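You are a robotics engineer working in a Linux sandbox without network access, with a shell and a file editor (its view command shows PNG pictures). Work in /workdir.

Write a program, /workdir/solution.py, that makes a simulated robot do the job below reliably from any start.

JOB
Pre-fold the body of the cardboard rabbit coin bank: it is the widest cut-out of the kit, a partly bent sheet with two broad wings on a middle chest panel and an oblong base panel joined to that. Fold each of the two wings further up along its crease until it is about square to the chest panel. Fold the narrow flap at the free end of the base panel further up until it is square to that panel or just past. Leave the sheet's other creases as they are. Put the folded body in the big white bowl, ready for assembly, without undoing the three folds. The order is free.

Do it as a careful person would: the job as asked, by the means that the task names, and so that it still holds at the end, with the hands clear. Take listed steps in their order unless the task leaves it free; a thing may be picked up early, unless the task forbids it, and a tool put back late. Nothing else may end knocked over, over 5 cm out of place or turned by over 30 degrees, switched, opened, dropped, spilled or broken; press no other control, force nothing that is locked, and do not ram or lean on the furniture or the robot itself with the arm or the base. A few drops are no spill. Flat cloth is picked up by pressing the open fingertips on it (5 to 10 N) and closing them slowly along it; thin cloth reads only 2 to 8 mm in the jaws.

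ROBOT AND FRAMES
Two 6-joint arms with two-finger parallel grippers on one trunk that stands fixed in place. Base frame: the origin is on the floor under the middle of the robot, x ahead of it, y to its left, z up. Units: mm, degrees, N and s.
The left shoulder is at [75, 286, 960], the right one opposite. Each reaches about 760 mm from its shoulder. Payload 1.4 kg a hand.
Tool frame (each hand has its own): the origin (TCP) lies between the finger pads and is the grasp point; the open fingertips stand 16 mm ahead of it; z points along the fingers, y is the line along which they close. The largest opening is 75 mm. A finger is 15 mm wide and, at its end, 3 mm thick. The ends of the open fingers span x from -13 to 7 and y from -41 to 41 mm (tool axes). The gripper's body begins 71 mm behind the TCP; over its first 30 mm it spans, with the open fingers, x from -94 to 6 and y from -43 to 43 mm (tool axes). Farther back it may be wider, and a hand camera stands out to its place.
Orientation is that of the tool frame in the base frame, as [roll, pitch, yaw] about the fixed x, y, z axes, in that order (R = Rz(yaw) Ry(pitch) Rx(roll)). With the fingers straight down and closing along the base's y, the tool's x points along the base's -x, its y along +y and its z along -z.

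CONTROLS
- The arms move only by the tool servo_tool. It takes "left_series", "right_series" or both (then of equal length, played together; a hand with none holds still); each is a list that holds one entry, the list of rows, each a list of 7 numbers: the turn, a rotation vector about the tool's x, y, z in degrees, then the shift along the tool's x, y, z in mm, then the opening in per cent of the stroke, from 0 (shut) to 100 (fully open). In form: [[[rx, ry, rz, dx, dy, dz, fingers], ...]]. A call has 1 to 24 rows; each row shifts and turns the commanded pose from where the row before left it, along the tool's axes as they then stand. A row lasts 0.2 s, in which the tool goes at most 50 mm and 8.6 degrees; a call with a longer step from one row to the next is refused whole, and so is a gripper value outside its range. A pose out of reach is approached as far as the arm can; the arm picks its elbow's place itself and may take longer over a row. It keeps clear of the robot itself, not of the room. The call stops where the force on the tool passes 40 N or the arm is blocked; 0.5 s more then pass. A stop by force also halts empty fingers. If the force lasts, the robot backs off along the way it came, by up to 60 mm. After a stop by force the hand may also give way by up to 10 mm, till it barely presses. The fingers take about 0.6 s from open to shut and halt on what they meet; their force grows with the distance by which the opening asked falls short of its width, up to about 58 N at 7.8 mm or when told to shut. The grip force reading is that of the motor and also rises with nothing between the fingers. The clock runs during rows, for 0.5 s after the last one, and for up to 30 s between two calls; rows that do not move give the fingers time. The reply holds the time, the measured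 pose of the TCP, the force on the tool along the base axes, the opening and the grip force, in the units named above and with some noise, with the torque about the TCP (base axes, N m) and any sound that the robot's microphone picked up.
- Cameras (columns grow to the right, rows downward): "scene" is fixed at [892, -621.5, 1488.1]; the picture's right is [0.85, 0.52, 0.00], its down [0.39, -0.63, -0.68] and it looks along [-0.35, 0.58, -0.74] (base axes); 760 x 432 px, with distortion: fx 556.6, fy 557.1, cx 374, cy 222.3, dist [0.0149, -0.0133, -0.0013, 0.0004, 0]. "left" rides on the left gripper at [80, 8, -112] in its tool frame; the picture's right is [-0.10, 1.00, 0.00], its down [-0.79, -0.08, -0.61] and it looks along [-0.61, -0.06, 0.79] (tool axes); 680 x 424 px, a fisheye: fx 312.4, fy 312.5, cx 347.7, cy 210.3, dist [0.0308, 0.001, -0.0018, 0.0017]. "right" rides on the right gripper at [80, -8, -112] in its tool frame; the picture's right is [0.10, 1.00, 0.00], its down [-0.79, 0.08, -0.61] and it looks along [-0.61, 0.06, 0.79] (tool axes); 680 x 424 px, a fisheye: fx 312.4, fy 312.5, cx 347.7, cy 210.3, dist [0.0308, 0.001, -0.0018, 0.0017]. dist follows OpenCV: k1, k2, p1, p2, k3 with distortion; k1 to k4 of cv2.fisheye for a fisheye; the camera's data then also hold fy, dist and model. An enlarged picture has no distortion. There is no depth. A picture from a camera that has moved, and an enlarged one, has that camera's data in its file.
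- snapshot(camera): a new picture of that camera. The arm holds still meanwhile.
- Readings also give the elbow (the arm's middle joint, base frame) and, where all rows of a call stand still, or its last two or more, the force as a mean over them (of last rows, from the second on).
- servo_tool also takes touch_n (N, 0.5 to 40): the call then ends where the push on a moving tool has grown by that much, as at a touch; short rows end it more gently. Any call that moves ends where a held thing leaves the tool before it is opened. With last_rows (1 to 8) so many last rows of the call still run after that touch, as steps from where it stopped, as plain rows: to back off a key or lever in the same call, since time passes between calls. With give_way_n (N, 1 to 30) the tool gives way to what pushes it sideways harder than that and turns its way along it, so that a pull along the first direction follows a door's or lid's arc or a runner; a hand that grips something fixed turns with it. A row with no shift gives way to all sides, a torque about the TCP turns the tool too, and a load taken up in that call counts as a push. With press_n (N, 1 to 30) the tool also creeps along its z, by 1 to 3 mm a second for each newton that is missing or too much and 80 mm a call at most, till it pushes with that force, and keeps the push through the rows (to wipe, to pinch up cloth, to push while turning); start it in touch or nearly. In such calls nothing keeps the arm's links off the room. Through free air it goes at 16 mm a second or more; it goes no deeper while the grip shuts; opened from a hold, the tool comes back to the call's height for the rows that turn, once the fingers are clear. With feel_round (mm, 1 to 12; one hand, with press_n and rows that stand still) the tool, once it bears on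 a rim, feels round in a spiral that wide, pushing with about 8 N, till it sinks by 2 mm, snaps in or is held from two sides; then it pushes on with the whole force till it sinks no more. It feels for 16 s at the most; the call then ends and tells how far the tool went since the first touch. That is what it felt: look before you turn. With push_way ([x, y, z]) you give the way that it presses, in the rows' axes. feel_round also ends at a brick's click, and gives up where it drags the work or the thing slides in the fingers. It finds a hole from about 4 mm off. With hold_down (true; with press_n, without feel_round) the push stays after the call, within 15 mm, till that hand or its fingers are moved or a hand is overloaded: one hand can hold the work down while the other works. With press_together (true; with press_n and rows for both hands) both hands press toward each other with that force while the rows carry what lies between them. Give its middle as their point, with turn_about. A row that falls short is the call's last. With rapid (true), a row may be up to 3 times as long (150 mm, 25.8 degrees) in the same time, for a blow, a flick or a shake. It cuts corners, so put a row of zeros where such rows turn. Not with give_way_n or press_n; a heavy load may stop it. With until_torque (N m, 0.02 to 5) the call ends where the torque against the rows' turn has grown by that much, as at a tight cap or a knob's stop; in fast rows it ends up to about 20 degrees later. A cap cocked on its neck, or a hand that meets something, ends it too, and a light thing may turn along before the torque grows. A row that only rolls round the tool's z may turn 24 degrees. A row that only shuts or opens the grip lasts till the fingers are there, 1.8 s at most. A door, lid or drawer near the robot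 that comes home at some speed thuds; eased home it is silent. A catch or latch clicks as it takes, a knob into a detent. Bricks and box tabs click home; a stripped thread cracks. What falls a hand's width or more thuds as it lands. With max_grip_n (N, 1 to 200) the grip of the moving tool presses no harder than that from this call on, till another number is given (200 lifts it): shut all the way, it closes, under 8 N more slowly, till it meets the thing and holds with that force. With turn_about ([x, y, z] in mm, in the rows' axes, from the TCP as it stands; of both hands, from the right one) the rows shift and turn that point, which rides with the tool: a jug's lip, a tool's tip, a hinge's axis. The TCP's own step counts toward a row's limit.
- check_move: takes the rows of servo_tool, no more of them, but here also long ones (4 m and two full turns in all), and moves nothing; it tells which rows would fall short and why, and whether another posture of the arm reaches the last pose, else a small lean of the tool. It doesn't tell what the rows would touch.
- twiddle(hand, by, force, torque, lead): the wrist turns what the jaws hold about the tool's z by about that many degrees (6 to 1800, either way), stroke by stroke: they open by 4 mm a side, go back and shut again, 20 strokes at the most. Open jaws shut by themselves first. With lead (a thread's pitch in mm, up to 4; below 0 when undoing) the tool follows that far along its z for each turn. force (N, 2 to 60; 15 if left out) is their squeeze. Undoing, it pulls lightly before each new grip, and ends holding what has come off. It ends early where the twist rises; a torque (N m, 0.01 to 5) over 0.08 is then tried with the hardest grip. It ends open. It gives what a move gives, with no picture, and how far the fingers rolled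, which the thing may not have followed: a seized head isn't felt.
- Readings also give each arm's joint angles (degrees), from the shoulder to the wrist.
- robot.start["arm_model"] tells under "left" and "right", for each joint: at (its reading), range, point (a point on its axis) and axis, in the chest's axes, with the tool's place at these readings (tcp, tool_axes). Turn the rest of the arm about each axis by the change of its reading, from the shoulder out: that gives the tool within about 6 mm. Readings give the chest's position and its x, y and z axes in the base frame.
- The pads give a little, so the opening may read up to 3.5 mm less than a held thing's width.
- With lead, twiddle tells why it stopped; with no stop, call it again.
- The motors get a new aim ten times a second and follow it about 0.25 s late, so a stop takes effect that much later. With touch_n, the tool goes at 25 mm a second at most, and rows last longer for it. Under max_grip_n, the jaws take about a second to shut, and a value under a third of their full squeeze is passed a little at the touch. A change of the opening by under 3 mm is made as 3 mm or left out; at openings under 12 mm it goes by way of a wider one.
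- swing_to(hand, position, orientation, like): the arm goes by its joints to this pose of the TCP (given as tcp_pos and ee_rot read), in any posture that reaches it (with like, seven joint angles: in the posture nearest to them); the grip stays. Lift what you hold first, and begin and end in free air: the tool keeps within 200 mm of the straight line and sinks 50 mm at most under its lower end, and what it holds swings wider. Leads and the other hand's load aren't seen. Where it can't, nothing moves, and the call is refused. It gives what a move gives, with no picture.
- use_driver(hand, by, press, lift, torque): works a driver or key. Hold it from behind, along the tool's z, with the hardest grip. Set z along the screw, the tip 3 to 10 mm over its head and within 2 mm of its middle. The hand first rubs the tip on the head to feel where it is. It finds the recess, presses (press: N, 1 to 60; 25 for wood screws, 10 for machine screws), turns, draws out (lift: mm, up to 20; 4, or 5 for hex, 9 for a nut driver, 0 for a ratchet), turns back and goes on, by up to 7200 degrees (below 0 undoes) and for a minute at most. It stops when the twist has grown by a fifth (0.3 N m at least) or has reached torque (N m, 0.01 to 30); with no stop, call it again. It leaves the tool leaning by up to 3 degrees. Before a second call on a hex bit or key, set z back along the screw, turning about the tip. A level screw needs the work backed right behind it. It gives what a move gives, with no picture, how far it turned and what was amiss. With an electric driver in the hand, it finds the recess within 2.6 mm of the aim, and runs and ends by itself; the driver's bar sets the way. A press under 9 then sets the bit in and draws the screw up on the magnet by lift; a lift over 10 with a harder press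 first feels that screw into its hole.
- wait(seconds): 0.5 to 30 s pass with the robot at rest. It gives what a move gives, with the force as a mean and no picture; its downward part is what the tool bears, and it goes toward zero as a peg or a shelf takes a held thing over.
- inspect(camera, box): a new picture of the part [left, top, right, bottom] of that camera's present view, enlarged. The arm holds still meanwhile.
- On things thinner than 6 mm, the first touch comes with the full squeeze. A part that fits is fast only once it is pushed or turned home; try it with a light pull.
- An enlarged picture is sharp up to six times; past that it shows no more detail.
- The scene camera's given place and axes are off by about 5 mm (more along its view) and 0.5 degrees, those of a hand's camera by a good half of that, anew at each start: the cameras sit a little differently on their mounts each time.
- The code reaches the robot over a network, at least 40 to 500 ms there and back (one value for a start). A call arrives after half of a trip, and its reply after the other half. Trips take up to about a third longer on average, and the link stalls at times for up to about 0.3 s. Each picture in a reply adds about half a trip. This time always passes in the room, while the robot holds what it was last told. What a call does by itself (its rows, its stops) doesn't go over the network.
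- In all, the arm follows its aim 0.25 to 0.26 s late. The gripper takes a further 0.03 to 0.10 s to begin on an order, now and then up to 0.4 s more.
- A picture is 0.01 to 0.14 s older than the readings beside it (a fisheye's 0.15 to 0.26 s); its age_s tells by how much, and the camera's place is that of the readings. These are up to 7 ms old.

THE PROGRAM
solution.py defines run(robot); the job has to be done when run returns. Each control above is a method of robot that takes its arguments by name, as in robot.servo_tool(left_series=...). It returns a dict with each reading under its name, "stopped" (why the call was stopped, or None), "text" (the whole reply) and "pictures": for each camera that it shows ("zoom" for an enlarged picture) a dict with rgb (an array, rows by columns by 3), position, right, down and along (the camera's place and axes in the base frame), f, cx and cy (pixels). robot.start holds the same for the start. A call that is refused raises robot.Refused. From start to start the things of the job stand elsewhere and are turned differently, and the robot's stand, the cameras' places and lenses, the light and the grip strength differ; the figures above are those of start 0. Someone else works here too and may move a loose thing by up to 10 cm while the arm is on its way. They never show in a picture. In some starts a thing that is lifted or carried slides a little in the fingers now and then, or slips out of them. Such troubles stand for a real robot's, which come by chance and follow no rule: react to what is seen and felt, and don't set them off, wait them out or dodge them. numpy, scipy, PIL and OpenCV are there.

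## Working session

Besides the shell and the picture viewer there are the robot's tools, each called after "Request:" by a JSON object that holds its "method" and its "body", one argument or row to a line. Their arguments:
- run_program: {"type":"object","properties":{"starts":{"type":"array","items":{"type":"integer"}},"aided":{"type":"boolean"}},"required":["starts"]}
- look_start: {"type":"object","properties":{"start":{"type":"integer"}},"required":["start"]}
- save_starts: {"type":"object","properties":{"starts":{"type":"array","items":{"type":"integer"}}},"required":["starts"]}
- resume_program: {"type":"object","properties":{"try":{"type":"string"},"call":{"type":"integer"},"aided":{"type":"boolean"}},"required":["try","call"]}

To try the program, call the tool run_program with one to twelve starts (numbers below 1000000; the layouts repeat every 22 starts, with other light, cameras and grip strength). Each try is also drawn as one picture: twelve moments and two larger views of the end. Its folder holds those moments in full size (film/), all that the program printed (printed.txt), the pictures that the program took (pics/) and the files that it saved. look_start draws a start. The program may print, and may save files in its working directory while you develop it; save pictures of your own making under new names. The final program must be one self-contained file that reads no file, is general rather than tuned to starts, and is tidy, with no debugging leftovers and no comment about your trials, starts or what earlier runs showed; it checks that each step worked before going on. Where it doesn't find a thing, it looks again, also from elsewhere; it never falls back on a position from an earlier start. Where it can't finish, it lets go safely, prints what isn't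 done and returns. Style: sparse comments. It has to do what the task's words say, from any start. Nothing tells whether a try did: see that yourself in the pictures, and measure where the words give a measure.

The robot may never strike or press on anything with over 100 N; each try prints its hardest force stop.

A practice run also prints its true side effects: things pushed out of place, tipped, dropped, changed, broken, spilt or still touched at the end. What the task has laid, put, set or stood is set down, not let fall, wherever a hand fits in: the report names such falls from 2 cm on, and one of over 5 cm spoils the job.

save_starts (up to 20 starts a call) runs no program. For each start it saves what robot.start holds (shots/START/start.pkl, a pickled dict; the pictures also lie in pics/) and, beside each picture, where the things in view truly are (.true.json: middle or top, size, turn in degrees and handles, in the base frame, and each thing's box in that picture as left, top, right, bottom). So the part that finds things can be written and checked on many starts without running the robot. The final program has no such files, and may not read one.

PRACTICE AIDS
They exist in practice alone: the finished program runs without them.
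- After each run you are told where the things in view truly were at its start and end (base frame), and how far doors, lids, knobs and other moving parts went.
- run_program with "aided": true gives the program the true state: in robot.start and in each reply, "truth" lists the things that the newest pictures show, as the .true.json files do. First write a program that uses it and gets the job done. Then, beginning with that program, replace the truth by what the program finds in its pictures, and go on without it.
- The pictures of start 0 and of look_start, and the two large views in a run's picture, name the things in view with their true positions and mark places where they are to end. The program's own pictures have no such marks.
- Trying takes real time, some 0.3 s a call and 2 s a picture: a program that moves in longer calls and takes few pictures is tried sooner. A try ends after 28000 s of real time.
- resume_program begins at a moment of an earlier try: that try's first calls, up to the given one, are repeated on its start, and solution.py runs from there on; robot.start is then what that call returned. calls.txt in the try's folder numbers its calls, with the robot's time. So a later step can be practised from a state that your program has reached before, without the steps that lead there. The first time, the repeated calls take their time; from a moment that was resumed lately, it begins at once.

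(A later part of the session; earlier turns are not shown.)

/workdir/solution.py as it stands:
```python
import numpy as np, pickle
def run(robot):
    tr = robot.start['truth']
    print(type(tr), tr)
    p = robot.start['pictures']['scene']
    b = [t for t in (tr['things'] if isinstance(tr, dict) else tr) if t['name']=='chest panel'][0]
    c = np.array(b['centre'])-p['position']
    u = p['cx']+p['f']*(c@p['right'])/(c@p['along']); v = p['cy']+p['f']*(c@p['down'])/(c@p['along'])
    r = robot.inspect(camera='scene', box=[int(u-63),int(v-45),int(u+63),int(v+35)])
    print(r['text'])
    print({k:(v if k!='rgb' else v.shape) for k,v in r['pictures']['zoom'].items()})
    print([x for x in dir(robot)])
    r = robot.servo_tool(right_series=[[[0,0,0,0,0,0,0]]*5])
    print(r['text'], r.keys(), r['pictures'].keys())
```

Request:
{"method": "run_program", "body": {
  "starts": [5,2],
  "aided": true
}}

```text
start 5: the program ran to its end; ended at 2 s after 2 calls; force stops 0; side effects: none; picture: runs/003_start5/film.png
truly, at the start (base frame, mm): base end flap middle [326.0, -50.0, 772.0], turned to 45.0 degrees (shut 0.0, open 98.0); left side panel middle [413.0, -11.0, 777.0], turned to 44.9 degrees (shut 0.0, open 82.0); right side panel middle [413.0, -89.0, 777.0], turned to 45.0 degrees (shut 0.0, open 82.0); cardboard body sheet middle [353.0, -50.0, 764.0], turned -90.0 degrees; sponge bowl middle [580.0, -150.0, 794.0], turned -90.0 degrees; left rear flap middle [412.0, 13.0, 799.0], turned to -0.0 degrees (shut 0.0, open 94.0); right rear flap middle [412.0, -113.0, 799.0], turned to 2.0 degrees (shut 0.0, open 94.0); left floor flap middle [384.0, 1.0, 780.0], turned to 3.0 degrees (shut 0.0, open 109.0); right floor flap middle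 [384.0, -102.0, 780.0], turned to 2.0 degrees (shut 0.0, open 109.0); left top flap middle [437.0, -5.0, 790.0], turned to -0.0 degrees (shut 0.0, open 85.0); rump panel middle [450.0, -305.0, 769.0], turned to 33.0 degrees (shut 0.0, open 29.0); right top flap middle [437.0, -95.0, 790.0], turned to -0.0 degrees (shut 0.0, open 85.0); right base tab middle [355.0, -87.0, 764.0], turned to 5.0 degrees (shut 0.0, open 109.0); chest panel middle [403.0, -50.0, 761.0], turned to 7.9 degrees (shut 0.0, open 99.0); cardboard back strip with ears middle [480.0, -310.0, 761.0], turned -100.0 degrees; right back tab middle [480.0, -333.0, 764.0], turned to 48.0 degrees (shut 0.0, open 85.0)
truly, at the end (base frame, mm): base end flap middle [326.0, -50.0, 772.0], turned to 45.0 degrees (shut 0.0, open 98.0); left side panel middle [413.0, -11.0, 777.0], turned to 44.9 degrees (shut 0.0, open 82.0); right side panel middle [413.0, -89.0, 777.0], turned to 45.0 degrees (shut 0.0, open 82.0); cardboard body sheet middle [353.0, -50.0, 764.0], turned -90.0 degrees; sponge bowl middle [580.0, -150.0, 794.0], turned -90.0 degrees; left rear flap middle [412.0, 13.0, 799.0], turned to -0.0 degrees (shut 0.0, open 94.0); right rear flap middle [412.0, -113.0, 799.0], turned to 2.0 degrees (shut 0.0, open 94.0); left floor flap middle [384.0, 1.0, 780.0], turned to 3.0 degrees (shut 0.0, open 109.0); left base tab middle [355.0, -13.0, 764.0], turned to -0.0 degrees (shut 0.0, open 109.0); right floor flap middle [384.0, -102.0, 780.0], turned to 2.0 degrees (shut 0.0, open 109.0); left top flap middle [437.0, -5.0, 790.0], turned to -0.0 degrees (shut 0.0, open 85.0); rump panel middle [450.0, -305.0, 769.0], turned to 33.0 degrees (shut 0.0, open 29.0); right top flap middle [437.0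, -95.0, 790.0], turned to -0.0 degrees (shut 0.0, open 85.0); right base tab middle [355.0, -87.0, 764.0], turned to 5.0 degrees (shut 0.0, open 109.0); left slit lip middle [384.0, -39.0, 761.0], turned to 0.0 degrees (shut 0.0, open 92.0); right slit lip middle [384.0, -61.0, 761.0], turned to 0.0 degrees (shut 0.0, open 92.0)
truly, parts that move: base end flap turns from 0 (shut) to 98 (open) degrees: 45 at the start, 45 to 45 on the way, 45 at the end; left side panel turns from 0 (shut) to 82 (open) degrees: 44.9 at the start, 44.9 to 44.9 on the way, 44.9 at the end; right side panel turns from 0 (shut) to 82 (open) degrees: 45 at the start, 45 to 45 on the way, 45 at the end; left rear flap turns from 0 (shut) to 94 (open) degrees: -0 at the start, -0 to -0 on the way, -0 at the end; right rear flap turns from 0 (shut) to 94 (open) degrees: 2 at the start, 2 to 2 on the way, 2 at the end; left floor flap turns from 0 (shut) to 109 (open) degrees: 3 at the start, 3 to 3 on the way, 3 at the end; right floor flap turns from 0 (shut) to 109 (open) degrees: 2 at the start, 2 to 2 on the way, 2 at the end; left top flap turns from 0 (shut) to 85 (open) degrees: -0 at the start, -0 to -0 on the way, -0 at the end
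0.0, 761.0], 'now': 7.9, 'shut_open': [0.0, 99.0]}, {'name': 'cardboard back strip with ears', 'centre': [480.0, -310.0, 761.0], 'size': [52.0, 36.0, 2.0], 'yaw': -100.0, 'tilt': 0, 'foot_top_z': [760.0, 761.0]}, {'name': 'right back tab', 'centre': [480.0, -333.0, 764.0], 'handles': [[480.0, -335.0, 766.0]], 'moves': 'turns', 'axis': [-0.99, -0.14, 0.0], 'pivot': [479.0, -330.0, 761.0], 'now': 48.0, 'shut_open': [0.0, 85.0]}]
5.43 times; it has an f, cx and cy of its own
{'position': array([ 841.4, -104.3, 1596.4]), 'right': array([-0.005,  1.   ,  0.   ]), 'down': array([ 0.8373,  0.0042, -0.5467]), 'along': array([-0.5467, -0.0027, -0.8374]), 'f': 2645.5, 'cx': 222.6, 'cy': -4.1, 'age_s': 0.055, 'rgb': (434, 760, 3)}
['Refused', '__class__', '__delattr__', '__dict__', '__dir__', '__doc__', '__eq__', '__firstlineno__', '__format__', '__ge__', '__getattr__', '__getattribute__', '__getstate__', '__gt__', '__hash__', '__init__', '__init_subclass__', '__le__', '__lt__', '__module__', '__ne__', '__new__', '__reduce__', '__reduce_ex__', '__repr__', '__setattr__', '__sizeof__', '__static_attributes__', '__str__', '__subclasshook__', '__weakref__', '_answer', '_n', 'start']
t: 2.2
left_tcp_pos: [267.5, 59.0, 1019.9]
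left_ee_rot: [-180.0, 0.4, 179.8]
left_contact_force: [-0.8, -0.6, 0.1]
left_mean force: [-0.16, -0.11, -0.3]
left_ft_torque: [0.0, 0.02, -0.04]
left_grip_width: 75.0
left_grasp_force: 0.2
left_joint angles: [43.9, 17.5, 0.0, 75.1, 87.0, 90.3, 43.8]
left_elbow: [132.1, 230.9, 1212.1]
right_tcp_pos: [318.7, -232.6, 1019.6]
right_ee_rot: [179.6, 0.1, 179.9]
right_contact_force: [0.3, 0.0, 1.1]
right_mean force: [0.11, 0.08, -0.02]
right_ft_torque: [-0.01, -0.02, 0.0]
right_grip_width: 0.0
right_grasp_force: 41.0
right_joint angles: [12.3, 8.7, 0.0, 86.1, 84.9, 89.6, 12.5]
right_elbow: [119.0, -286.9, 1220.9]
right joints allow a turn about the tool's z of: [110.0, -140.0]
chest position: [-0.1, -0.0, 959.9]
chest axes: [[1.0, 0.0, 0.0], [0.0, 1.0, 0.0], [0.0, 0.0, 1.0]] dict_keys(['stopped', 'text', 't', 'left_tcp_pos', 'left_ee_rot', 'left_contact_force', 'left_mean force', 'left_ft_torque', 'left_grip_width', 'left_grasp_force', 'left_joint angles', 'left_elbow', 'right_tcp_pos', 'right_ee_rot', 'right_contact_force', 'right_mean force', 'right_ft_torque', 'right_grip_width', 'right_grasp_force', 'right_joint angles', 'right_elbow', "right joints allow a turn about the tool's z of", 'chest position', 'chest axes', 'truth', 'pictures']) dict_keys([])

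start 2: the program ran to its end; ended at 2 s after 2 calls; force stops 0; side effects: none; picture: runs/003_start2/film.png
truly, at the start (base frame, mm): base end flap middle [326.0, 0.0, 772.0], turned to 45.0 degrees (shut 0.0, open 98.0); left side panel middle [413.0, 39.0, 777.0], turned to 44.9 degrees (shut 0.0, open 82.0); right side panel middle [413.0, -39.0, 777.0], turned to 45.0 degrees (shut 0.0, open 82.0); cardboard body sheet middle [353.0, 0.0, 764.0], turned -90.0 degrees; sponge bowl middle [580.0, -100.0, 794.0], turned -90.0 degrees; left rear flap middle [412.0, 63.0, 799.0], turned to -0.0 degrees (shut 0.0, open 94.0); right rear flap middle [412.0, -63.0, 799.0], turned to 2.0 degrees (shut 0.0, open 94.0); right floor flap middle [384.0, -52.0, 780.0], turned to 2.0 degrees (shut 0.0, open 109.0); left floor flap middle [384.0, 51.0, 780.0], turned to 3.0 degrees (shut 0.0, open 109.0); right base tab middle [355.0, -37.0, 764.0], turned to 5.0 degrees (shut 0.0, open 109.0); left base tab middle [355.0, 37.0, 764.0], turned to -0.0 degrees (shut 0.0, open 109.0); left top flap middle [437.0, 45.0, 790.0], turned to -0.0 degrees (shut 0.0, open 85.0); right top flap middle [437.0, -45.0, 790.0], turned to -0.0 degrees (shut 0.0, open 85.0); chest panel middle [403.0, 0.0, 761.0], turned to 7.9 degrees (shut 0.0, open 99.0); left neck tab middle [441.0, 18.0, 766.0], turned to -0.0 degrees (shut 0.0, open 75.0); rump panel middle [450.0, -255.0, 769.0], turned to 33.0 degrees (shut 0.0, open 29.0)
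truly, at the end (base frame, mm): base end flap middle [326.0, 0.0, 772.0], turned to 45.0 degrees (shut 0.0, open 98.0); left side panel middle [413.0, 39.0, 777.0], turned to 44.9 degrees (shut 0.0, open 82.0); right side panel middle [413.0, -39.0, 777.0], turned to 45.0 degrees (shut 0.0, open 82.0); cardboard body sheet middle [353.0, 0.0, 764.0], turned -90.0 degrees; sponge bowl middle [580.0, -100.0, 794.0], turned -90.0 degrees; left rear flap middle [412.0, 63.0, 799.0], turned to -0.0 degrees (shut 0.0, open 94.0); right rear flap middle [412.0, -63.0, 799.0], turned to 2.0 degrees (shut 0.0, open 94.0); right floor flap middle [384.0, -52.0, 780.0], turned to 2.0 degrees (shut 0.0, open 109.0); left floor flap middle [384.0, 51.0, 780.0], turned to 3.0 degrees (shut 0.0, open 109.0); right base tab middle [355.0, -37.0, 764.0], turned to 5.0 degrees (shut 0.0, open 109.0); left base tab middle [355.0, 37.0, 764.0], turned to -0.0 degrees (shut 0.0, open 109.0); left top flap middle [437.0, 45.0, 790.0], turned to -0.0 degrees (shut 0.0, open 85.0); right top flap middle [437.0, -45.0, 790.0], turned to -0.0 degrees (shut 0.0, open 85.0); right slit lip middle [385.0, -11.0, 761.0], turned to 0.0 degrees (shut 0.0, open 92.0); left slit lip middle [385.0, 11.0, 761.0], turned to 0.0 degrees (shut 0.0, open 92.0); chest panel middle [403.0, 0.0, 761.0], turned to 7.9 degrees (shut 0.0, open 99.0)
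truly, parts that move: base end flap turns from 0 (shut) to 98 (open) degrees: 45 at the start, 45 to 45 on the way, 45 at the end; left side panel turns from 0 (shut) to 82 (open) degrees: 44.9 at the start, 44.9 to 44.9 on the way, 44.9 at the end; right side panel turns from 0 (shut) to 82 (open) degrees: 45 at the start, 45 to 45 on the way, 45 at the end; left rear flap turns from 0 (shut) to 94 (open) degrees: -0 at the start, -0 to -0 on the way, -0 at the end; right rear flap turns from 0 (shut) to 94 (open) degrees: 2 at the start, 2 to 2 on the way, 2 at the end; right floor flap turns from 0 (shut) to 109 (open) degrees: 2 at the start, 2 to 2 on the way, 2 at the end; left floor flap turns from 0 (shut) to 109 (open) degrees: 3 at the start, 3 to 3 on the way, 3 at the end; right base tab turns from 0 (shut) to 109 (open) degrees: 5 at the start, 5 to 5 on the way, 5 at the end
0]}, {'name': 'left neck tab', 'centre': [441.0, 18.0, 766.0], 'handles': [[442.0, 18.0, 765.0]], 'moves': 'turns', 'axis': [-0.57, -0.5, -0.65], 'pivot': [437.0, 21.0, 767.0], 'now': -0.0, 'shut_open': [0.0, 75.0]}, {'name': 'rump panel', 'centre': [450.0, -255.0, 769.0], 'handles': [[441.0, -258.0, 774.0]], 'moves': 'turns', 'axis': [0.17, 0.98, 0.0], 'pivot': [463.0, -257.0, 761.0], 'now': 33.0, 'shut_open': [0.0, 29.0]}]
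5.43 times; it has an f, cx and cy of its own
{'position': array([ 530.4, -556.5, 1537.4]), 'right': array([0.9558, 0.2941, 0.    ]), 'down': array([ 0.2283, -0.7421, -0.6302]), 'along': array([-0.1853,  0.6023, -0.7764]), 'f': 3181.1, 'cx': 244.4, 'cy': 88.4, 'age_s': 0.124, 'rgb': (434, 760, 3)}
['Refused', '__class__', '__delattr__', '__dict__', '__dir__', '__doc__', '__eq__', '__firstlineno__', '__format__', '__ge__', '__getattr__', '__getattribute__', '__getstate__', '__gt__', '__hash__', '__init__', '__init_subclass__', '__le__', '__lt__', '__module__', '__ne__', '__new__', '__reduce__', '__reduce_ex__', '__repr__', '__setattr__', '__sizeof__', '__static_attributes__', '__str__', '__subclasshook__', '__weakref__', '_answer', '_n', 'start']
t: 2.2
left_tcp_pos: [250.3, 107.1, 1019.5]
left_ee_rot: [-179.5, -0.1, 180.0]
left_contact_force: [-0.2, -0.2, 0.3]
left_mean force: [0.02, 0.16, 0.05]
left_ft_torque: [-0.02, 0.01, 0.01]
left_grip_width: 75.0
left_grasp_force: 0.0
left_joint angles: [39.2, 7.2, 0.0, 87.9, 84.6, 89.5, 39.2]
left_elbow: [100.9, 266.0, 1221.9]
right_tcp_pos: [249.1, -111.1, 1018.7]
right_ee_rot: [-180.0, -0.1, -179.8]
right_contact_force: [-0.3, -0.5, 0.3]
right_mean force: [0.11, -0.1, -0.12]
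right_ft_torque: [-0.02, 0.02, 0.0]
right_grip_width: 0.0
right_grasp_force: 35.6
right_joint angles: [39.1, 6.7, 0.0, 88.7, 84.7, 90.0, 38.8]
right_elbow: [100.1, -268.2, 1222.0]
right joints allow a turn about the tool's z of: [80.0, -170.0]
chest position: [-0.1, 0.1, 960.0]
chest axes: [[1.0, 0.0, 0.0], [0.0, 1.0, 0.0], [0.0, 0.0, 1.0]] dict_keys(['stopped', 'text', 't', 'left_tcp_pos', 'left_ee_rot', 'left_contact_force', 'left_mean force', 'left_ft_torque', 'left_grip_width', 'left_grasp_force', 'left_joint angles', 'left_elbow', 'right_tcp_pos', 'right_ee_rot', 'right_contact_force', 'right_mean force', 'right_ft_torque', 'right_grip_width', 'right_grasp_force', 'right_joint angles', 'right_elbow', "right joints allow a turn about the tool's z of", 'chest position', 'chest axes', 'truth', 'pictures']) dict_keys([])
```

```bash
cd /workdir; ls -R runs/003_start5; cat runs/003_start5/calls.txt; head -c 5000 runs/003_start5/printed.txt
```

```text
runs/003_start5:
calls.txt
film
film.png
pics
printed.txt
solution.py

runs/003_start5/film:
00_0s.png
01_0s.png
02_0s.png
03_0s.png
04_0s.png
05_0s.png
06_2s.png
07_2s.png
08_2s.png
09_2s.png
10_2s.png
11_2s.png

runs/003_start5/pics:
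000_left.json
000_left.png
000_right.json
000_right.png
000_scene.json
000_scene.png
001_zoom.json
001_zoom.png
1 0.1 s inspect
2 2.2 s servo_tool
<class 'list'> [{'name': 'base end flap', 'centre': [326.0, -50.0, 772.0], 'handles': [[324.0, -50.0, 774.0]], 'moves': 'turns', 'axis': [0.0, 1.0, 0.0], 'pivot': [329.0, -50.0, 768.0], 'now': 45.0, 'shut_open': [0.0, 98.0]}, {'name': 'left side panel', 'centre': [413.0, -11.0, 777.0], 'handles': [[397.0, 13.0, 795.0]], 'moves': 'turns', 'axis': [0.95, -0.31, 0.0], 'pivot': [406.0, -26.0, 761.0], 'now': 44.9, 'shut_open': [0.0, 82.0]}, {'name': 'right side panel', 'centre': [413.0, -89.0, 777.0], 'handles': [[397.0, -113.0, 795.0]], 'moves': 'turns', 'axis': [-0.95, -0.31, 0.0], 'pivot': [406.0, -74.0, 761.0], 'now': 45.0, 'shut_open': [0.0, 82.0]}, {'name': 'cardboard body sheet', 'centre': [353.0, -50.0, 764.0], 'size': [68.0, 50.0, 2.0], 'yaw': -90.0, 'tilt': 8, 'foot_top_z': [760.0, 768.0]}, {'name': 'sponge bowl', 'centre': [580.0, -150.0, 794.0], 'size': [150.0, 148.0, 68.0], 'yaw': -90.0, 'tilt': 0, 'foot_top_z': [760.0, 828.0]}, {'name': 'left rear flap', 'centre': [412.0, 13.0, 799.0], 'handles': [[412.0, 15.0, 801.0]], 'moves': 'turns', 'axis': [0.9, -0.42, -0.13], 'pivot': [410.0, 10.0, 796.0], 'now': -0.0, 'shut_open': [0.0, 94.0]}, {'name': 'right rear flap', 'centre': [412.0, -113.0, 799.0], 'handles': [[413.0, -114.0, 801.0]], 'moves': 'turns', 'axis': [-0.9, -0.42, 0.13], 'pivot': [410.0, -110.0, 796.0], 'now': 2.0, 'shut_open': [0.0, 94.0]}, {'name': 'left floor flap', 'centre': [384.0, 1.0, 780.0], 'handles': [[382.0, 0.0, 778.0]], 'moves': 'turns', 'axis': [0.33, 0.63, 0.7], 'pivot': [389.0, -1.0, 779.0], 'now': 3.0, 'shut_open': [0.0, 109.0]}, {'name': 'right floor flap', 'centre': [384.0, -102.0, 780.0], 'handles':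 [[384.0, -104.0, 782.0]], 'moves': 'turns', 'axis': [-0.33, 0.63, -0.7], 'pivot': [389.0, -99.0, 779.0], 'now': 2.0, 'shut_open': [0.0, 109.0]}, {'name': 'left top flap', 'centre': [437.0, -5.0, 790.0], 'handles': [[437.0, -4.0, 791.0]], 'moves': 'turns', 'axis': [0.62, -0.65, -0.43], 'pivot': [435.0, -8.0, 786.0], 'now': -0.0, 'shut_open': [0.0, 85.0]}, {'name': 'rump panel', 'centre': [450.0, -305.0, 769.0], 'handles': [[441.0, -308.0, 774.0]], 'moves': 'turns', 'axis': [0.17, 0.98, 0.0], 'pivot': [463.0, -307.0, 761.0], 'now': 33.0, 'shut_open': [0.0, 29.0]}, {'name': 'right top flap', 'centre': [437.0, -95.0, 790.0], 'handles': [[439.0, -95.0, 790.0]], 'moves': 'turns', 'axis': [-0.62, -0.65, 0.43], 'pivot': [435.0, -92.0, 786.0], 'now': -0.0, 'shut_open': [0.0, 85.0]}, {'name': 'right base tab', 'centre': [355.0, -87.0, 764.0], 'handles': [[355.0, -89.0, 764.0]], 'moves': 'turns', 'axis': [-0.99, -0.02, 0.14], 'pivot': [355.0, -83.0, 764.0], 'now': 5.0, 'shut_open': [0.0, 109.0]}, {'name': 'chest panel', 'centre': [403.0, -50.0, 761.0], 'handles': [[430.0, -50.0, 761.0]], 'moves': 'turns', 'axis': [0.0, -1.0, 0.0], 'pivot': [378.0, -50.0, 761.0], 'now': 7.9, 'shut_open': [0.0, 99.0]}, {'name': 'cardboard back strip with ears', 'centre': [480.0, -310.0, 761.0], 'size': [52.0, 36.0, 2.0], 'yaw': -100.0, 'tilt': 0, 'foot_top_z': [760.0, 761.0]}, {'name': 'right back tab', 'centre': [480.0, -333.0, 764.0], 'handles': [[480.0, -335.0, 766.0]], 'moves': 'turns', 'axis': [-0.99, -0.14, 0.0], 'pivot': [479.0, -330.0, 761.0], 'now': 48.0, 'shut_open': [0.0, 85.0]}]
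5.43 times; it has an f, cx and cy of its own
{'position': array([ 841.4, -104.3, 1596.4]), 'right': array([-0.005,  1.   ,  0.   ]), 'down': array([ 0.8373,  0.0042, -0.5467]), 'along': array([-0.5467, -0.0027, -0.8374]), 'f': 2645.5, 'cx': 222.6, 'cy': -4.1, 'age_s': 0.055, 'rgb': (434, 760, 3)}
['Refused', '__class__', '__delattr__', '__dict__', '__dir__', '__doc__', '__eq__', '__firstlineno__', '__format__', '__ge__', '__getattr__', '__getattribute__', '__getstate__', '__gt__', '__hash__', '__init__', '__init_subclass__', '__le__', '__lt__', '__module__', '__ne__', '__new__', '__reduce__', '__reduce_ex__', '__repr__', '__setattr__', '__sizeof__', '__static_attributes__', '__str__', '__subclasshook__', '__weakref__', '_answer', '_n', 'start']
t: 2.2
left_tcp_pos: [267.5, 59.0, 1019.9]
left_ee_rot: [-180.0, 0.4, 179.8]
left_contact_force: [-0.8, -0.6, 0.1]
left_mean force: [-0.16, -0.11, -0.3]
left_ft_torque: [0.0, 0.02, -0.04]
left_grip_width: 75.0
left_grasp_force: 0.2
left_joint angles: [43.9, 17.5, 0.0, 75.1, 87.0, 90.3, 43.8]
left_elbow: [132.1, 230.9, 1212.1]
right_tcp_pos: [318.7, -232.6, 1019.6]
right_ee_rot: [179.6, 0.1, 179.9]
right_contact_force: [0.3, 0.0, 1.1]
right_mean force: [0.11, 0.08, -0.02]
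right_ft_torque: [-0.01, -0.02, 0.0]
right_grip_width: 0.0
right_grasp_force: 41.0
right_joint angles: [12.3, 8.7, 0.0, 86.1, 84.9, 89.6, 12.5]
right_elbow: [119.0, -286.9, 1220.9]
right joints allow a turn about the tool's z of: [110.0, -140.0]
chest position: [-0.1, -0.0, 959.9]
chest axes: [[1.0, 0.0, 0.0], [0.0, 1.0, 0.0], [0.0, 0.0, 1.0]] dict_keys(['stopped', 'text', 't', 'left_tcp_pos', 'left_ee_rot', 'left_contact_force', 'left_mean force', 'left_ft_torque', 'left_grip_width', 'left_grasp_force', 'left_
```

View /workdir/runs/003_start5/pics/001_zoom.png

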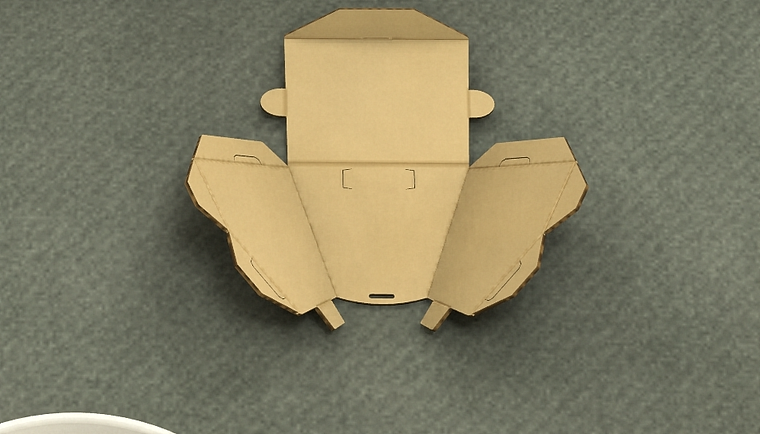

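View /workdir/runs/003_start2/pics/001_zoom.png

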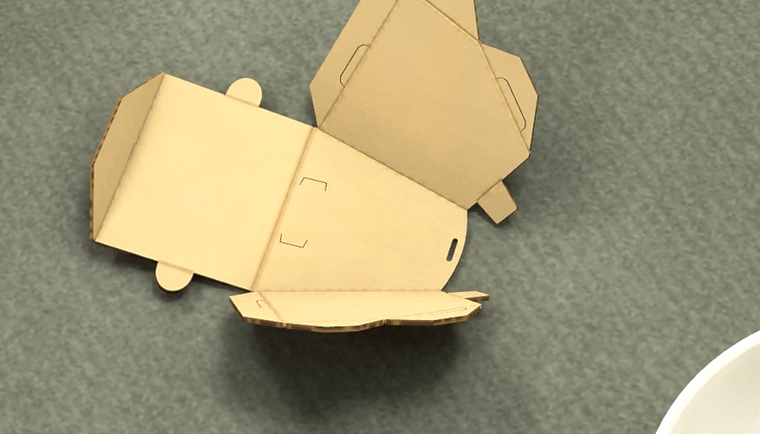

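View /workdir/runs/003_start2/film.png

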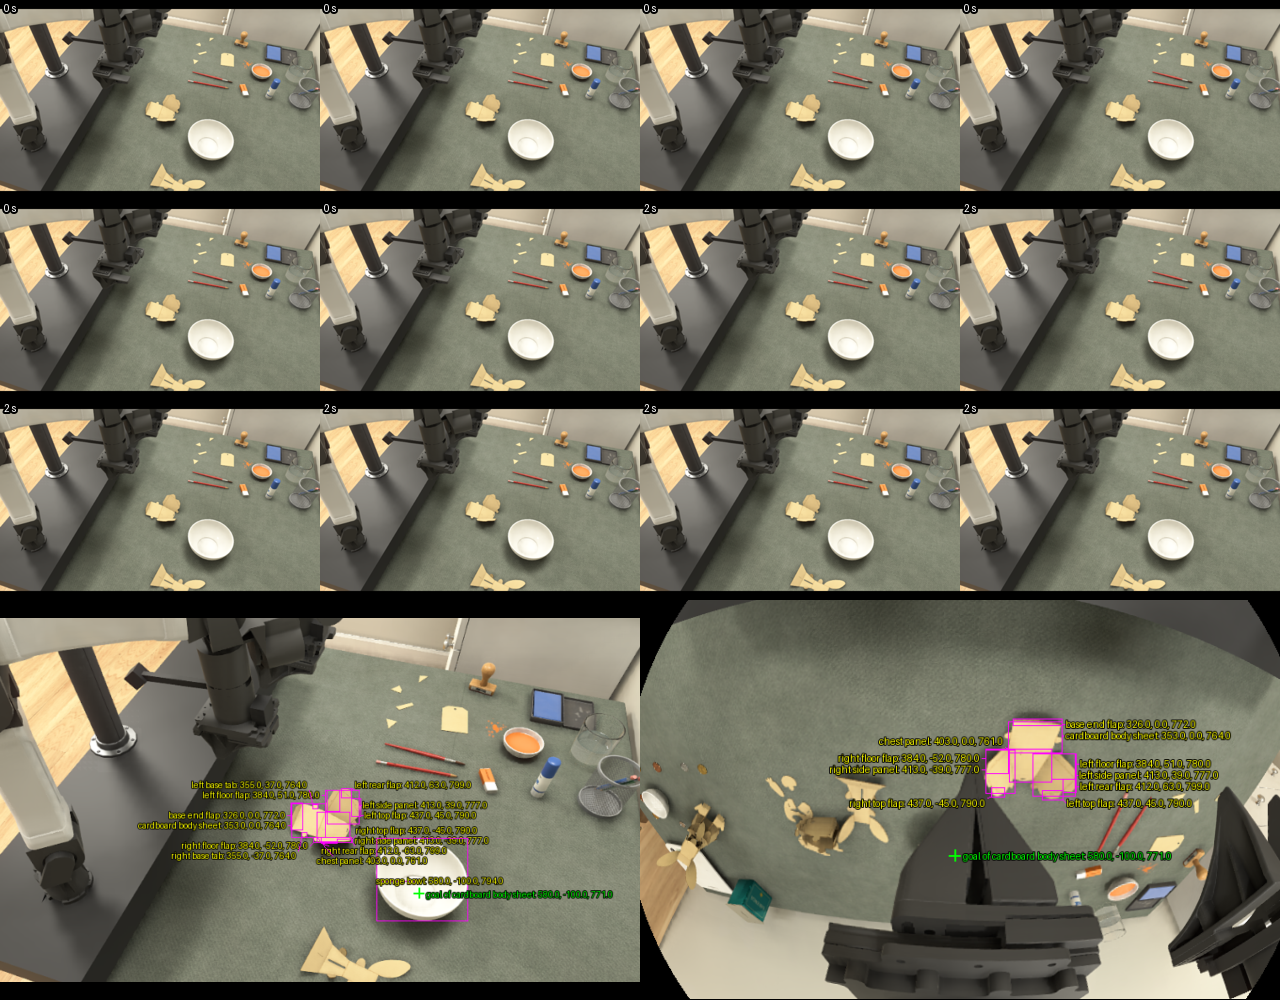

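```bash
mkdir -p /workdir/dev; cd /workdir/dev; cat > kin.py <<'E'
import numpy as np, pickle
from scipy.spatial.transform import Rotation as Rot
def rv(v): return Rot.from_rotvec(np.radians(v)).as_matrix()
def axrot(a,deg):
    t=np.radians(deg); x,y,z=a
    K=np.array([[0,-z,y],[z,0,-x],[-y,x,0]])
    return np.eye(3)+np.sin(t)*K+(1-np.cos(t))*K@K
class Kin:
    def __init__(s,start,hand):
        m=start['arm_model'][hand]; c=np.array(start['chest position']); A=np.array(start['chest axes']).T
        s.idx=[i for i,a in enumerate(m['axis']) if np.linalg.norm(a)>.5]
        s.at=np.array(m['at'])[s.idx]; s.rng=np.array(m['range'])[s.idx]
        s.pt=np.array(m['point'])[s.idx]@A.T+c; s.ax=np.array(m['axis'])[s.idx]@A.T
        s.ax/=np.linalg.norm(s.ax,axis=1)[:,None]
        s.p=A@m['tcp']+c; s.R=Rot.from_matrix(A@np.array(m['tool_axes']).T).as_matrix()
    def fk(s,q):
        R=np.eye(3);t=np.zeros(3);P=[];A=[]
        for a,p,d in zip(s.ax,s.pt,q-s.at):
            P.append(R@p+t);A.append(R@a)
            r=axrot(a,d); t=t+R@(p-r@p); R=R@r
        return R@s.p+t,R@s.R,np.array(P),np.array(A)
    def ik(s,p,R,q,it=30):
        q=q.copy()
        for _ in range(it):
            pp,RR,P,A=s.fk(q)
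            e=np.r_[p-pp,200*Rot.from_matrix(R@RR.T).as_rotvec()]
            if np.linalg.norm(e)<.3: return q
            J=np.vstack([np.cross(A,pp-P).T,200*A.T])
            d=np.degrees(np.linalg.solve(J.T@J+25*np.eye(6),J.T@e))
            q+=d*min(1,25/np.abs(d).max())
        return None
    def margin(s,q):
        return np.minimum(q-s.rng[:,0],s.rng[:,1]-q)
if __name__=='__main__':
    np.set_printoptions(precision=1,suppress=True,linewidth=200)
    s=pickle.load(open('../shots/0/start.pkl','rb'))
    K={h:Kin(s,h) for h in('left','right')}
    k=K['right']; print(k.fk(k.at)[:2], k.rng)
    D=np.diag([-1.,1,-1])
    for x in (300,400,450,500,550,600,650):
        for tilt in (-40,-30,-15,0,15,30,45):
            R=rv([0,-tilt,0])@D
            q=k.ik(np.array([x,-100,780.]),R,k.at)
            print(x,tilt,q)
E
python3 kin.py
```

```text
(array([ 286.5, -169.3, 1019.2]), array([[-1., -0., -0.],
       [-0.,  1.,  0.],
       [ 0.,  0., -1.]])) [[-148.  173.]
 [ -88.  118.]
 [   2.  175.]
 [ -88.   88.]
 [   2.  178.]
 [-118.  118.]]
300 -40 [27.7 65.1 70.3 81.2 72.6 21.9]
300 -30 [29.  55.5 82.4 68.9 76.  25.6]
300 -15 [31.6 42.5 98.7 51.7 82.2 30.7]
300 0 [ 35.1  31.2 113.4  35.3  90.   35.1]
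300 15 [ 39.9  22.3 126.9  19.2  99.5  38.9]
300 30 [ 45.7  16.6 138.9   2.5 111.   41.6]
300 45 [ 52.5  16.1 149.1 -16.6 124.1  42.6]
400 -40 None
400 -30 None
400 -15 [25.2 61.  62.9 69.7 83.7 24.4]
400 0 [27.5 46.6 85.8 47.6 90.  27.5]
400 15 [ 30.5  35.8 104.4  26.8  97.5  29.6]
400 30 [ 34.1  28.7 120.2   5.6 106.3  30.4]
400 45 [ 38.3  26.3 133.6 -18.1 116.   29.1]
450 -40 None
450 -30 None
450 -15 [22.8 81.7 21.3 90.8 84.2 22.1]
450 0 [24.7 56.6 66.8 56.6 90.  24.7]
450 15 [27.2 43.7 90.1 32.7 96.8 26.4]
450 30 [ 30.1  35.4 108.5   9.5 104.5  26.7]
450 45 [ 33.4  32.1 123.5 -15.5 112.9  25. ]
500 -40 None
500 -30 None
500 -15 None
500 0 [22.5 72.7 35.2 72.1 90.  22.4]
500 15 [24.5 53.2 72.5 40.6 96.2 23.7]
500 30 [ 26.9  43.   94.8  14.9 103.1  23.7]
500 45 [ 29.5  38.3 111.8 -11.2 110.4  21.8]
550 -40 None
550 -30 None
550 -15 None
550 0 None
550 15 [22.2 66.5 46.6 52.9 95.6 21.5]
550 30 [ 24.2  51.8  78.3  22.2 101.8  21.3]
550 45 [ 26.4  45.3  98.4  -5.5 108.3  19.3]
600 -40 None
600 -30 None
600 -15 None
600 0 None
600 15 None
600 30 [ 22.   63.3  55.9  32.6 100.8  19.3]
600 45 [ 23.8  53.4  82.4   1.7 106.6  17.3]
650 -40 None
650 -30 None
650 -15 None
650 0 None
650 15 None
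650 30 None
650 45 [ 21.7  63.9  61.6  11.6 105.1  15.7]
```

```bash
cd /workdir/dev; cat > lib0.py <<'E'
import numpy as np, pickle, cv2
from scipy.spatial.transform import Rotation as Rot
np.set_printoptions(precision=1,suppress=True,linewidth=200)
def rv(v): return Rot.from_rotvec(np.radians(v)).as_matrix()
def vr(R): return np.degrees(Rot.from_matrix(R).as_rotvec())
D=np.diag([-1.,1,-1])
LOG=[]
class Arm:
    def __init__(s,robot,hand):
        s.r=robot;s.h=hand;s.read(robot.start);s.cp,s.cR=s.p.copy(),s.R.copy();s.g=s.w/.75
    def read(s,r):
        s.last=r;s.p=np.array(r[s.h+'_tcp_pos']);s.R=Rot.from_euler('xyz',r[s.h+'_ee_rot'],degrees=True).as_matrix();s.w=r[s.h+'_grip_width']
    def rows(s,path,g,v=40,w=8):
        out=[];p,R=s.cp,s.cR
        for P,Q in path:
            P=np.array(P,float);a=vr(R.T@Q);n=int(max(1,np.ceil(np.linalg.norm(P-p)/v),np.ceil(np.linalg.norm(a)/w)));d=(P-p)/n
            for i in range(n):
                out.append([*map(float,a/n),*map(float,R.T@d),float(g)]);R=R@rv(a/n)
            p=P
        return out,p,R
    def go(s,path,g=None,v=40,w=8,hold=0,tag='',**k):
        if g is not None: s.g=min(100,g)
        rows,p,R=s.rows(path,min(100,s.g),v,w); rows+=[[0,0,0,0,0,0,float(min(100,s.g))]]*hold
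        for i in range(0,len(rows),24):
            r=s.r.servo_tool(**{s.h+'_series':[rows[i:i+24]]},**k); s.read(r)
            if r['stopped']: print('STOP',r['stopped'])
        s.cp,s.cR=p,R
        print(tag,'t',r['t'],'p',s.p,'err',s.p-p,vr(s.R@R.T),'F',r[s.h+'_contact_force'],'w',s.w,r[s.h+'_grasp_force'],'q',r[s.h+'_joint angles'])
        LOG.append((tag,r))
        return r
def proj(p,X):
    c=np.array(X)-p['position']; c=np.array([c@p['right'],c@p['down'],c@p['along']])
    if p.get('model')=='fisheye':
        r=np.hypot(*c[:2]);t=np.arctan2(r,c[2]);k=p['dist'];t=t*(1+k[0]*t**2+k[1]*t**4+k[2]*t**6+k[3]*t**8)
        return p['cx']+p['f']*t*c[0]/r,p['cy']+p['f']*t*c[1]/r
    return p['cx']+p['f']*c[0]/c[2],p['cy']+p['f']*c[1]/c[2]
def zoom(robot,cam,p,X,hw,tag=''):
    u,v=proj(p,X);H,W=p['rgb'].shape[:2];hh=hw*H/W
    u=np.clip(u,hw,W-hw);v=np.clip(v,hh,H-hh)
    r=robot.inspect(camera=cam,box=[int(u-hw),int(v-hh),int(u+hw),int(v+hh)]);LOG.append((tag,r));return r
def snap(robot,cam,tag=''):
    r=robot.snapshot(camera=cam);LOG.append((tag,r));return r
def truth(r): return {t['name']:t for t in r['truth']}
def angles(r): return {k.replace('left','L').replace('right','R'):t['now'] for k,t in truth(r).items() if 'now' in t and 'back' not in k and 'rump' not in k}
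def save(): pickle.dump(LOG,open('log.pkl','wb'))
E
cat > e1.py <<'E'
def run(robot):
    a=Arm(robot,'right');sc=robot.start['pictures']['scene'];LOG.append(('start',robot.start))
    c=np.array(truth(robot.start)['chest panel']['pivot'])
    a.go([(c+[0,-150,150],D)],tag='a')
    a.go([],hold=3,tag='hold')
    for i in range(3): a.go([(a.cp+[0,0,-2],D)],tag='dn')
    for i in range(3): a.go([(a.cp+[0,0,2],D)],tag='up')
    for i in range(3): a.go([(a.cp+[2,0,0],D)],tag='x')
    for i in range(3): a.go([(a.cp+[0,2,0],D)],tag='y')
    snap(robot,'right','open')
    zoom(robot,'scene',sc,a.p+[0,0,50],130,'g0')
    a.go([],g=0,hold=4)
    snap(robot,'right','shut')
    R=rv([-50,0,0])@D
    a.go([(c+[0,-150,120],R)],g=20,tag='b')
    zoom(robot,'scene',sc,a.p-50*R[:,2],130,'g1')
    R=rv([0,0,75])@rv([0,-50,0])@D
    a.go([(c+[0,-50,120],R)],g=20,tag='c')
    zoom(robot,'scene',sc,a.p-50*R[:,2],130,'g2')
    R=rv([0,0,-20])@rv([0,-60,0])@D
    a.go([(c+[50,-100,120],R)],g=20,tag='d')
    zoom(robot,'scene',sc,a.p-50*R[:,2],130,'g3')
    a.go([(c+[20,0,70],D)],g=100,tag='e')
    r=snap(robot,'right','over')
    zoom(robot,'right',r['pictures']['right'],c,130,'overz')
    a.go([(c+[50,0,70],D)],g=100,tag='e')
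    r=snap(robot,'right','over')
    zoom(robot,'right',r['pictures']['right'],c,130,'overz')
    save()
E
cat lib0.py e1.py > ../solution.py
```

```text
(no output)
```

Request:
{"method": "run_program", "body": {
  "starts": [2],
  "aided": true
}}

```text
start 2: the program ran to its end; ended at 28 s after 30 calls; force stops 0; side effects: none; picture: runs/004_start2/film.png
truly, at the start (base frame, mm): base end flap middle [326.0, 0.0, 772.0], turned to 45.0 degrees (shut 0.0, open 98.0); left side panel middle [413.0, 39.0, 777.0], turned to 44.9 degrees (shut 0.0, open 82.0); right side panel middle [413.0, -39.0, 777.0], turned to 45.0 degrees (shut 0.0, open 82.0); cardboard body sheet middle [353.0, 0.0, 764.0], turned -90.0 degrees; sponge bowl middle [580.0, -100.0, 794.0], turned -90.0 degrees; left rear flap middle [412.0, 63.0, 799.0], turned to -0.0 degrees (shut 0.0, open 94.0); right rear flap middle [412.0, -63.0, 799.0], turned to 2.0 degrees (shut 0.0, open 94.0); right floor flap middle [384.0, -52.0, 780.0], turned to 2.0 degrees (shut 0.0, open 109.0); left floor flap middle [384.0, 51.0, 780.0], turned to 3.0 degrees (shut 0.0, open 109.0); right base tab middle [355.0, -37.0, 764.0], turned to 5.0 degrees (shut 0.0, open 109.0); left base tab middle [355.0, 37.0, 764.0], turned to -0.0 degrees (shut 0.0, open 109.0); left top flap middle [437.0, 45.0, 790.0], turned to -0.0 degrees (shut 0.0, open 85.0); right top flap middle [437.0, -45.0, 790.0], turned to -0.0 degrees (shut 0.0, open 85.0); chest panel middle [403.0, 0.0, 761.0], turned to 7.9 degrees (shut 0.0, open 99.0); left neck tab middle [441.0, 18.0, 766.0], turned to -0.0 degrees (shut 0.0, open 75.0); rump panel middle [450.0, -255.0, 769.0], turned to 33.0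 degrees (shut 0.0, open 29.0)
truly, at the end (base frame, mm): base end flap middle [326.0, 0.0, 772.0], turned to 45.0 degrees (shut 0.0, open 98.0); left side panel middle [413.0, 39.0, 777.0], turned to 44.9 degrees (shut 0.0, open 82.0); right side panel middle [413.0, -39.0, 777.0], turned to 45.0 degrees (shut 0.0, open 82.0); cardboard body sheet middle [353.0, 0.0, 764.0], turned -90.0 degrees; sponge bowl middle [580.0, -100.0, 794.0], turned -90.0 degrees; left rear flap middle [412.0, 63.0, 799.0], turned to -0.0 degrees (shut 0.0, open 94.0); left top flap middle [437.0, 45.0, 790.0], turned to -0.0 degrees (shut 0.0, open 85.0); right top flap middle [437.0, -45.0, 790.0], turned to -0.0 degrees (shut 0.0, open 85.0); right rear flap middle [412.0, -63.0, 799.0], turned to 2.0 degrees (shut 0.0, open 94.0); left floor flap middle [384.0, 51.0, 780.0], turned to 3.0 degrees (shut 0.0, open 109.0); left neck tab middle [441.0, 18.0, 766.0], turned to -0.0 degrees (shut 0.0, open 75.0); right neck tab middle [441.0, -18.0, 766.0], turned to -0.0 degrees (shut 0.0, open 75.0); chest panel middle [403.0, 0.0, 761.0], turned to 7.9 degrees (shut 0.0, open 99.0); right floor flap middle [384.0, -52.0, 780.0], turned to 2.0 degrees (shut 0.0, open 109.0); left slit lip middle [385.0, 11.0, 761.0], turned to 0.0 degrees (shut 0.0, open 92.0); right slit lip middle [385.0, -11.0, 761.0], turned to 0.0 degrees (shut 0.0, open 92.0)
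truly, parts that move: base end flap turns from 0 (shut) to 98 (open) degrees: 45 at the start, 45 to 45 on the way, 45 at the end; left side panel turns from 0 (shut) to 82 (open) degrees: 44.9 at the start, 44.9 to 44.9 on the way, 44.9 at the end; right side panel turns from 0 (shut) to 82 (open) degrees: 45 at the start, 45 to 45 on the way, 45 at the end; left rear flap turns from 0 (shut) to 94 (open) degrees: -0 at the start, -0 to -0 on the way, -0 at the end; right rear flap turns from 0 (shut) to 94 (open) degrees: 2 at the start, 2 to 2 on the way, 2 at the end; right floor flap turns from 0 (shut) to 109 (open) degrees: 2 at the start, 2 to 2 on the way, 2 at the end; left floor flap turns from 0 (shut) to 109 (open) degrees: 3 at the start, 3 to 3 on the way, 3 at the end; right base tab turns from 0 (shut) to 109 (open) degrees: 5 at the start, 5 to 5 on the way, 5 at the end
0.3, 22.8]
dn t 4.5 p [ 377.4 -149.8  910.8] err [-0.6  0.2  3.8] [-0.1 -0.4 -0.1] F [-1.6, -0.3, 1.2] w 75.0 0.2 q [22.6, 27.4, 0.0, 86.2, 66.2, 90.3, 22.8]
dn t 5.3 p [ 378.9 -149.3  909.3] err [0.9 0.7 4.3] [-0.1 -0.6 -0.1] F [-0.5, -0.1, 2.1] w 75.0 0.1 q [22.7, 27.6, 0.0, 86.2, 65.7, 90.3, 22.8]
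up t 6.1 p [ 378.7 -149.1  909.5] err [0.7 0.9 2.5] [-0.  -0.6 -0.1] F [-2.0, -0.5, -0.6] w 75.0 0.0 q [22.7, 27.6, 0.0, 86.2, 65.7, 90.3, 22.8]
up t 6.9 p [ 378.4 -149.4  909.5] err [0.4 0.6 0.5] [-0.1 -0.5 -0.1] F [-1.6, -0.1, 0.3] w 75.0 0.1 q [22.7, 27.6, 0.0, 86.2, 65.8, 90.3, 22.8]
up t 7.7 p [ 376.6 -150.2  909.9] err [-1.4 -0.2 -1.1] [-0.3 -0.1 -0.1] F [-3.5, -1.9, -2.2] w 75.0 0.1 q [22.7, 27.6, 0.0, 86.1, 66.3, 90.3, 22.8]
x t 8.5 p [ 379.  -149.4  912.2] err [-1.   0.6  1.2] [-0.1 -0.5 -0.1] F [-4.6, -1.5, -1.1] w 75.0 0.0 q [22.6, 27.7, 0.0, 85.4, 66.5, 90.3, 22.8]
x t 9.3 p [ 380.4 -149.3  912.3] err [-1.6  0.7  1.3] [-0.1 -0.4 -0. ] F [-4.2, -1.2, -0.6] w 75.0 0.1 q [22.6, 28.0, 0.0, 84.9, 66.8, 90.3, 22.6]
x t 10.1 p [ 383.2 -149.1  912.5] err [-0.8  0.9  1.5] [-0.1 -0.4 -0. ] F [-5.2, -1.2, -1.3] w 75.0 0.0 q [22.5, 28.6, 0.0, 84.1, 67.0, 90.3, 22.5]
y t 10.9 p [ 383.4 -148.1  912.6] err [-0.6 -0.1  1.6] [-0.1 -0.5  0.1] F [-4.1, -2.3, -1.5] w 75.0 0.0 q [22.6, 28.6, 0.0, 83.9, 67.1, 90.3, 22.5]
y t 11.7 p [ 384.1 -146.7  912.6] err [ 0.1 -0.7  1.6] [-0.1 -0.5  0.2] F [0.7, 0.0, -0.5] w 75.0 0.1 q [22.8, 29.0, 0.0, 83.4, 67.3, 90.3, 22.5]
y t 12.5 p [ 383.9 -146.1  912.2] err [-0.1 -2.1  1.2] [-0.1 -0.3  0.2] F [-4.3, -2.1, -1.0] w 75.0 0.0 q [22.8, 29.1, 0.0, 83.3, 67.3, 90.3, 22.6]
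 t 14.7 p [ 384.8 -144.6  912.4] err [ 0.8 -0.6  1.4] [ 0.  -0.3  0.1] F [0.1, 0.2, 0.0] w 0.0 36.4 q [22.9, 29.3, 0.0, 82.9, 67.4, 90.1, 22.8]
b t 16.6 p [ 377.9 -150.5  889. ] err [-0.1 -0.5  8. ] [15.2 -0.2 -0.1] F [-4.7, -4.7, -0.5] w 15.0 0.1 q [34.1, 47.6, 0.0, 66.0, 87.6, 118.3, 39.6]
c t 20.4 p [378.1 -52.9 916.6] err [ 0.1 -2.9 35.6] [14.6 -0.7  0. ] F [-1.2, 0.4, 3.8] w 15.0 0.0 q [22.2, 7.0, 0.0, 132.2, -9.4, 42.7, -28.0]
d t 23.8 p [ 427.3 -102.5  900.7] err [-0.7 -2.5 19.7] [14.5 -0.4  0.5] F [-3.6, -5.3, -0.1] w 15.0 0.0 q [39.4, 9.5, 0.0, 127.9, -1.7, 129.8, 49.9]
e t 26.2 p [396.9   7.7 879.6] err [-1.1  7.7 48.6] [14.5 -0.7  0.3] F [-8.1, -5.1, -2.3] w 75.0 0.2 q [35.1, 43.6, 0.0, 68.5, 58.9, 78.6, 35.7]
e t 27.3 p [426.9   7.6 881.2] err [-1.1  7.6 50.2] [14.4 -0.8  0.2] F [-11.0, -5.5, -0.7] w 75.0 0.1 q [33.1, 50.9, 0.0, 55.2, 65.2, 78.4, 33.8]
```

```bash
cd /workdir/runs/004_start2; head -8 printed.txt; ls . pics | tr '\n' ' '; python3 - <<'E'
import pickle
L=pickle.load(open('log.pkl','rb'))
for t,r in L:
    if t=='b': print(r['text'])
from PIL import Image
import glob
f=sorted(glob.glob('pics/*zoom.png'))
im=Image.new('RGB',(1520,434*2))
for j,n in enumerate(f[:4]): im.paste(Image.open(n),((j%2)*760,(j//2)*434))
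im.save('/workdir/pics/a.png')
f=sorted(glob.glob('pics/0[1-9]*right.png'))+f[4:]
print(f)
im=Image.new('RGB',(1360,424*3))
for j,n in enumerate(f[:6]): im.paste(Image.open(n),((j%2)*680,(j//2)*424))
im.save('/workdir/pics/b.png')
E
```

```text
a t 1.6 p [ 374.9 -150.8  912.6] err [-3.1 -0.8  1.6] [-0.3  0.1 -0.1] F [-5.2, -2.6, -1.5] w 75.0 0.0 q [22.7, 27.2, 0.0, 86.2, 66.8, 90.3, 22.8]
hold t 2.8 p [ 375.  -150.8  912.6] err [-3.  -0.8  1.6] [-0.3  0.  -0.1] F [-4.0, -1.9, -0.6] w 75.0 0.1 q [22.7, 27.2, 0.0, 86.2, 66.8, 90.3, 22.8]
dn t 3.6 p [ 375.8 -150.7  912.4] err [-2.2 -0.7  3.4] [-0.2 -0.1 -0.1] F [-2.2, -0.3, -0.2] w 75.0 0.1 q [22.6, 27.2, 0.0, 86.2, 66.6, 90.3, 22.8]
dn t 4.5 p [ 377.4 -149.8  910.8] err [-0.6  0.2  3.8] [-0.1 -0.4 -0.1] F [-1.6, -0.3, 1.2] w 75.0 0.2 q [22.6, 27.4, 0.0, 86.2, 66.2, 90.3, 22.8]
dn t 5.3 p [ 378.9 -149.3  909.3] err [0.9 0.7 4.3] [-0.1 -0.6 -0.1] F [-0.5, -0.1, 2.1] w 75.0 0.1 q [22.7, 27.6, 0.0, 86.2, 65.7, 90.3, 22.8]
up t 6.1 p [ 378.7 -149.1  909.5] err [0.7 0.9 2.5] [-0.  -0.6 -0.1] F [-2.0, -0.5, -0.6] w 75.0 0.0 q [22.7, 27.6, 0.0, 86.2, 65.7, 90.3, 22.8]
up t 6.9 p [ 378.4 -149.4  909.5] err [0.4 0.6 0.5] [-0.1 -0.5 -0.1] F [-1.6, -0.1, 0.3] w 75.0 0.1 q [22.7, 27.6, 0.0, 86.2, 65.8, 90.3, 22.8]
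up t 7.7 p [ 376.6 -150.2  909.9] err [-1.4 -0.2 -1.1] [-0.3 -0.1 -0.1] F [-3.5, -1.9, -2.2] w 75.0 0.1 q [22.7, 27.6, 0.0, 86.1, 66.3, 90.3, 22.8]
.: calls.txt film film.png log.pkl pics printed.txt solution.py  pics: 000_left.json 000_left.png 000_right.json 000_right.png 000_scene.json 000_scene.png 017_right.json 017_right.png 018_zoom.json 018_zoom.png 020_right.json 020_right.png 023_zoom.json 023_zoom.png 025_zoom.json 025_zoom.png 028_zoom.json 028_zoom.png 030_right.json 030_right.png 031_zoom.json 031_zoom.png 033_right.json 033_right.png 034_zoom.json 034_zoom.png t: 16.6
left_tcp_pos: [250.3, 107.1, 1019.5]
left_ee_rot: [-179.5, -0.2, 180.0]
left_contact_force: [0.7, -0.5, 0.4]
left_ft_torque: [0.02, -0.04, 0.01]
left_grip_width: 75.0
left_grasp_force: 0.1
left_joint angles: [39.2, 7.2, 0.0, 87.9, 84.6, 89.5, 39.2]
left_elbow: [100.9, 266.0, 1221.9]
right_tcp_pos: [377.9, -150.5, 889.0]
right_ee_rot: [-145.2, 0.2, 179.9]
right_contact_force: [-4.7, -4.7, -0.5]
right_ft_torque: [0.05, -0.01, 0.01]
right_grip_width: 15.0
right_grasp_force: 0.1
right_joint angles: [34.1, 47.6, 0.0, 66.0, 87.6, 118.3, 39.6]
right_elbow: [238.0, -180.1, 1138.2]
right hand out of reach, approached as far as the arm can: row 6 (row 6: joint 4 at its end (1 is at the shoulder); short by 3.0 mm and 7.0 degrees)
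right joints allow a turn about the tool's z of: [70.0, -160.0]
chest position: [-0.1, 0.1, 960.0]
chest axes: [[1.0, 0.0, 0.0], [0.0, 1.0, 0.0], [0.0, 0.0, 1.0]]
['pics/017_right.png', 'pics/020_right.png', 'pics/030_right.png', 'pics/033_right.png', 'pics/031_zoom.png', 'pics/034_zoom.png']
```

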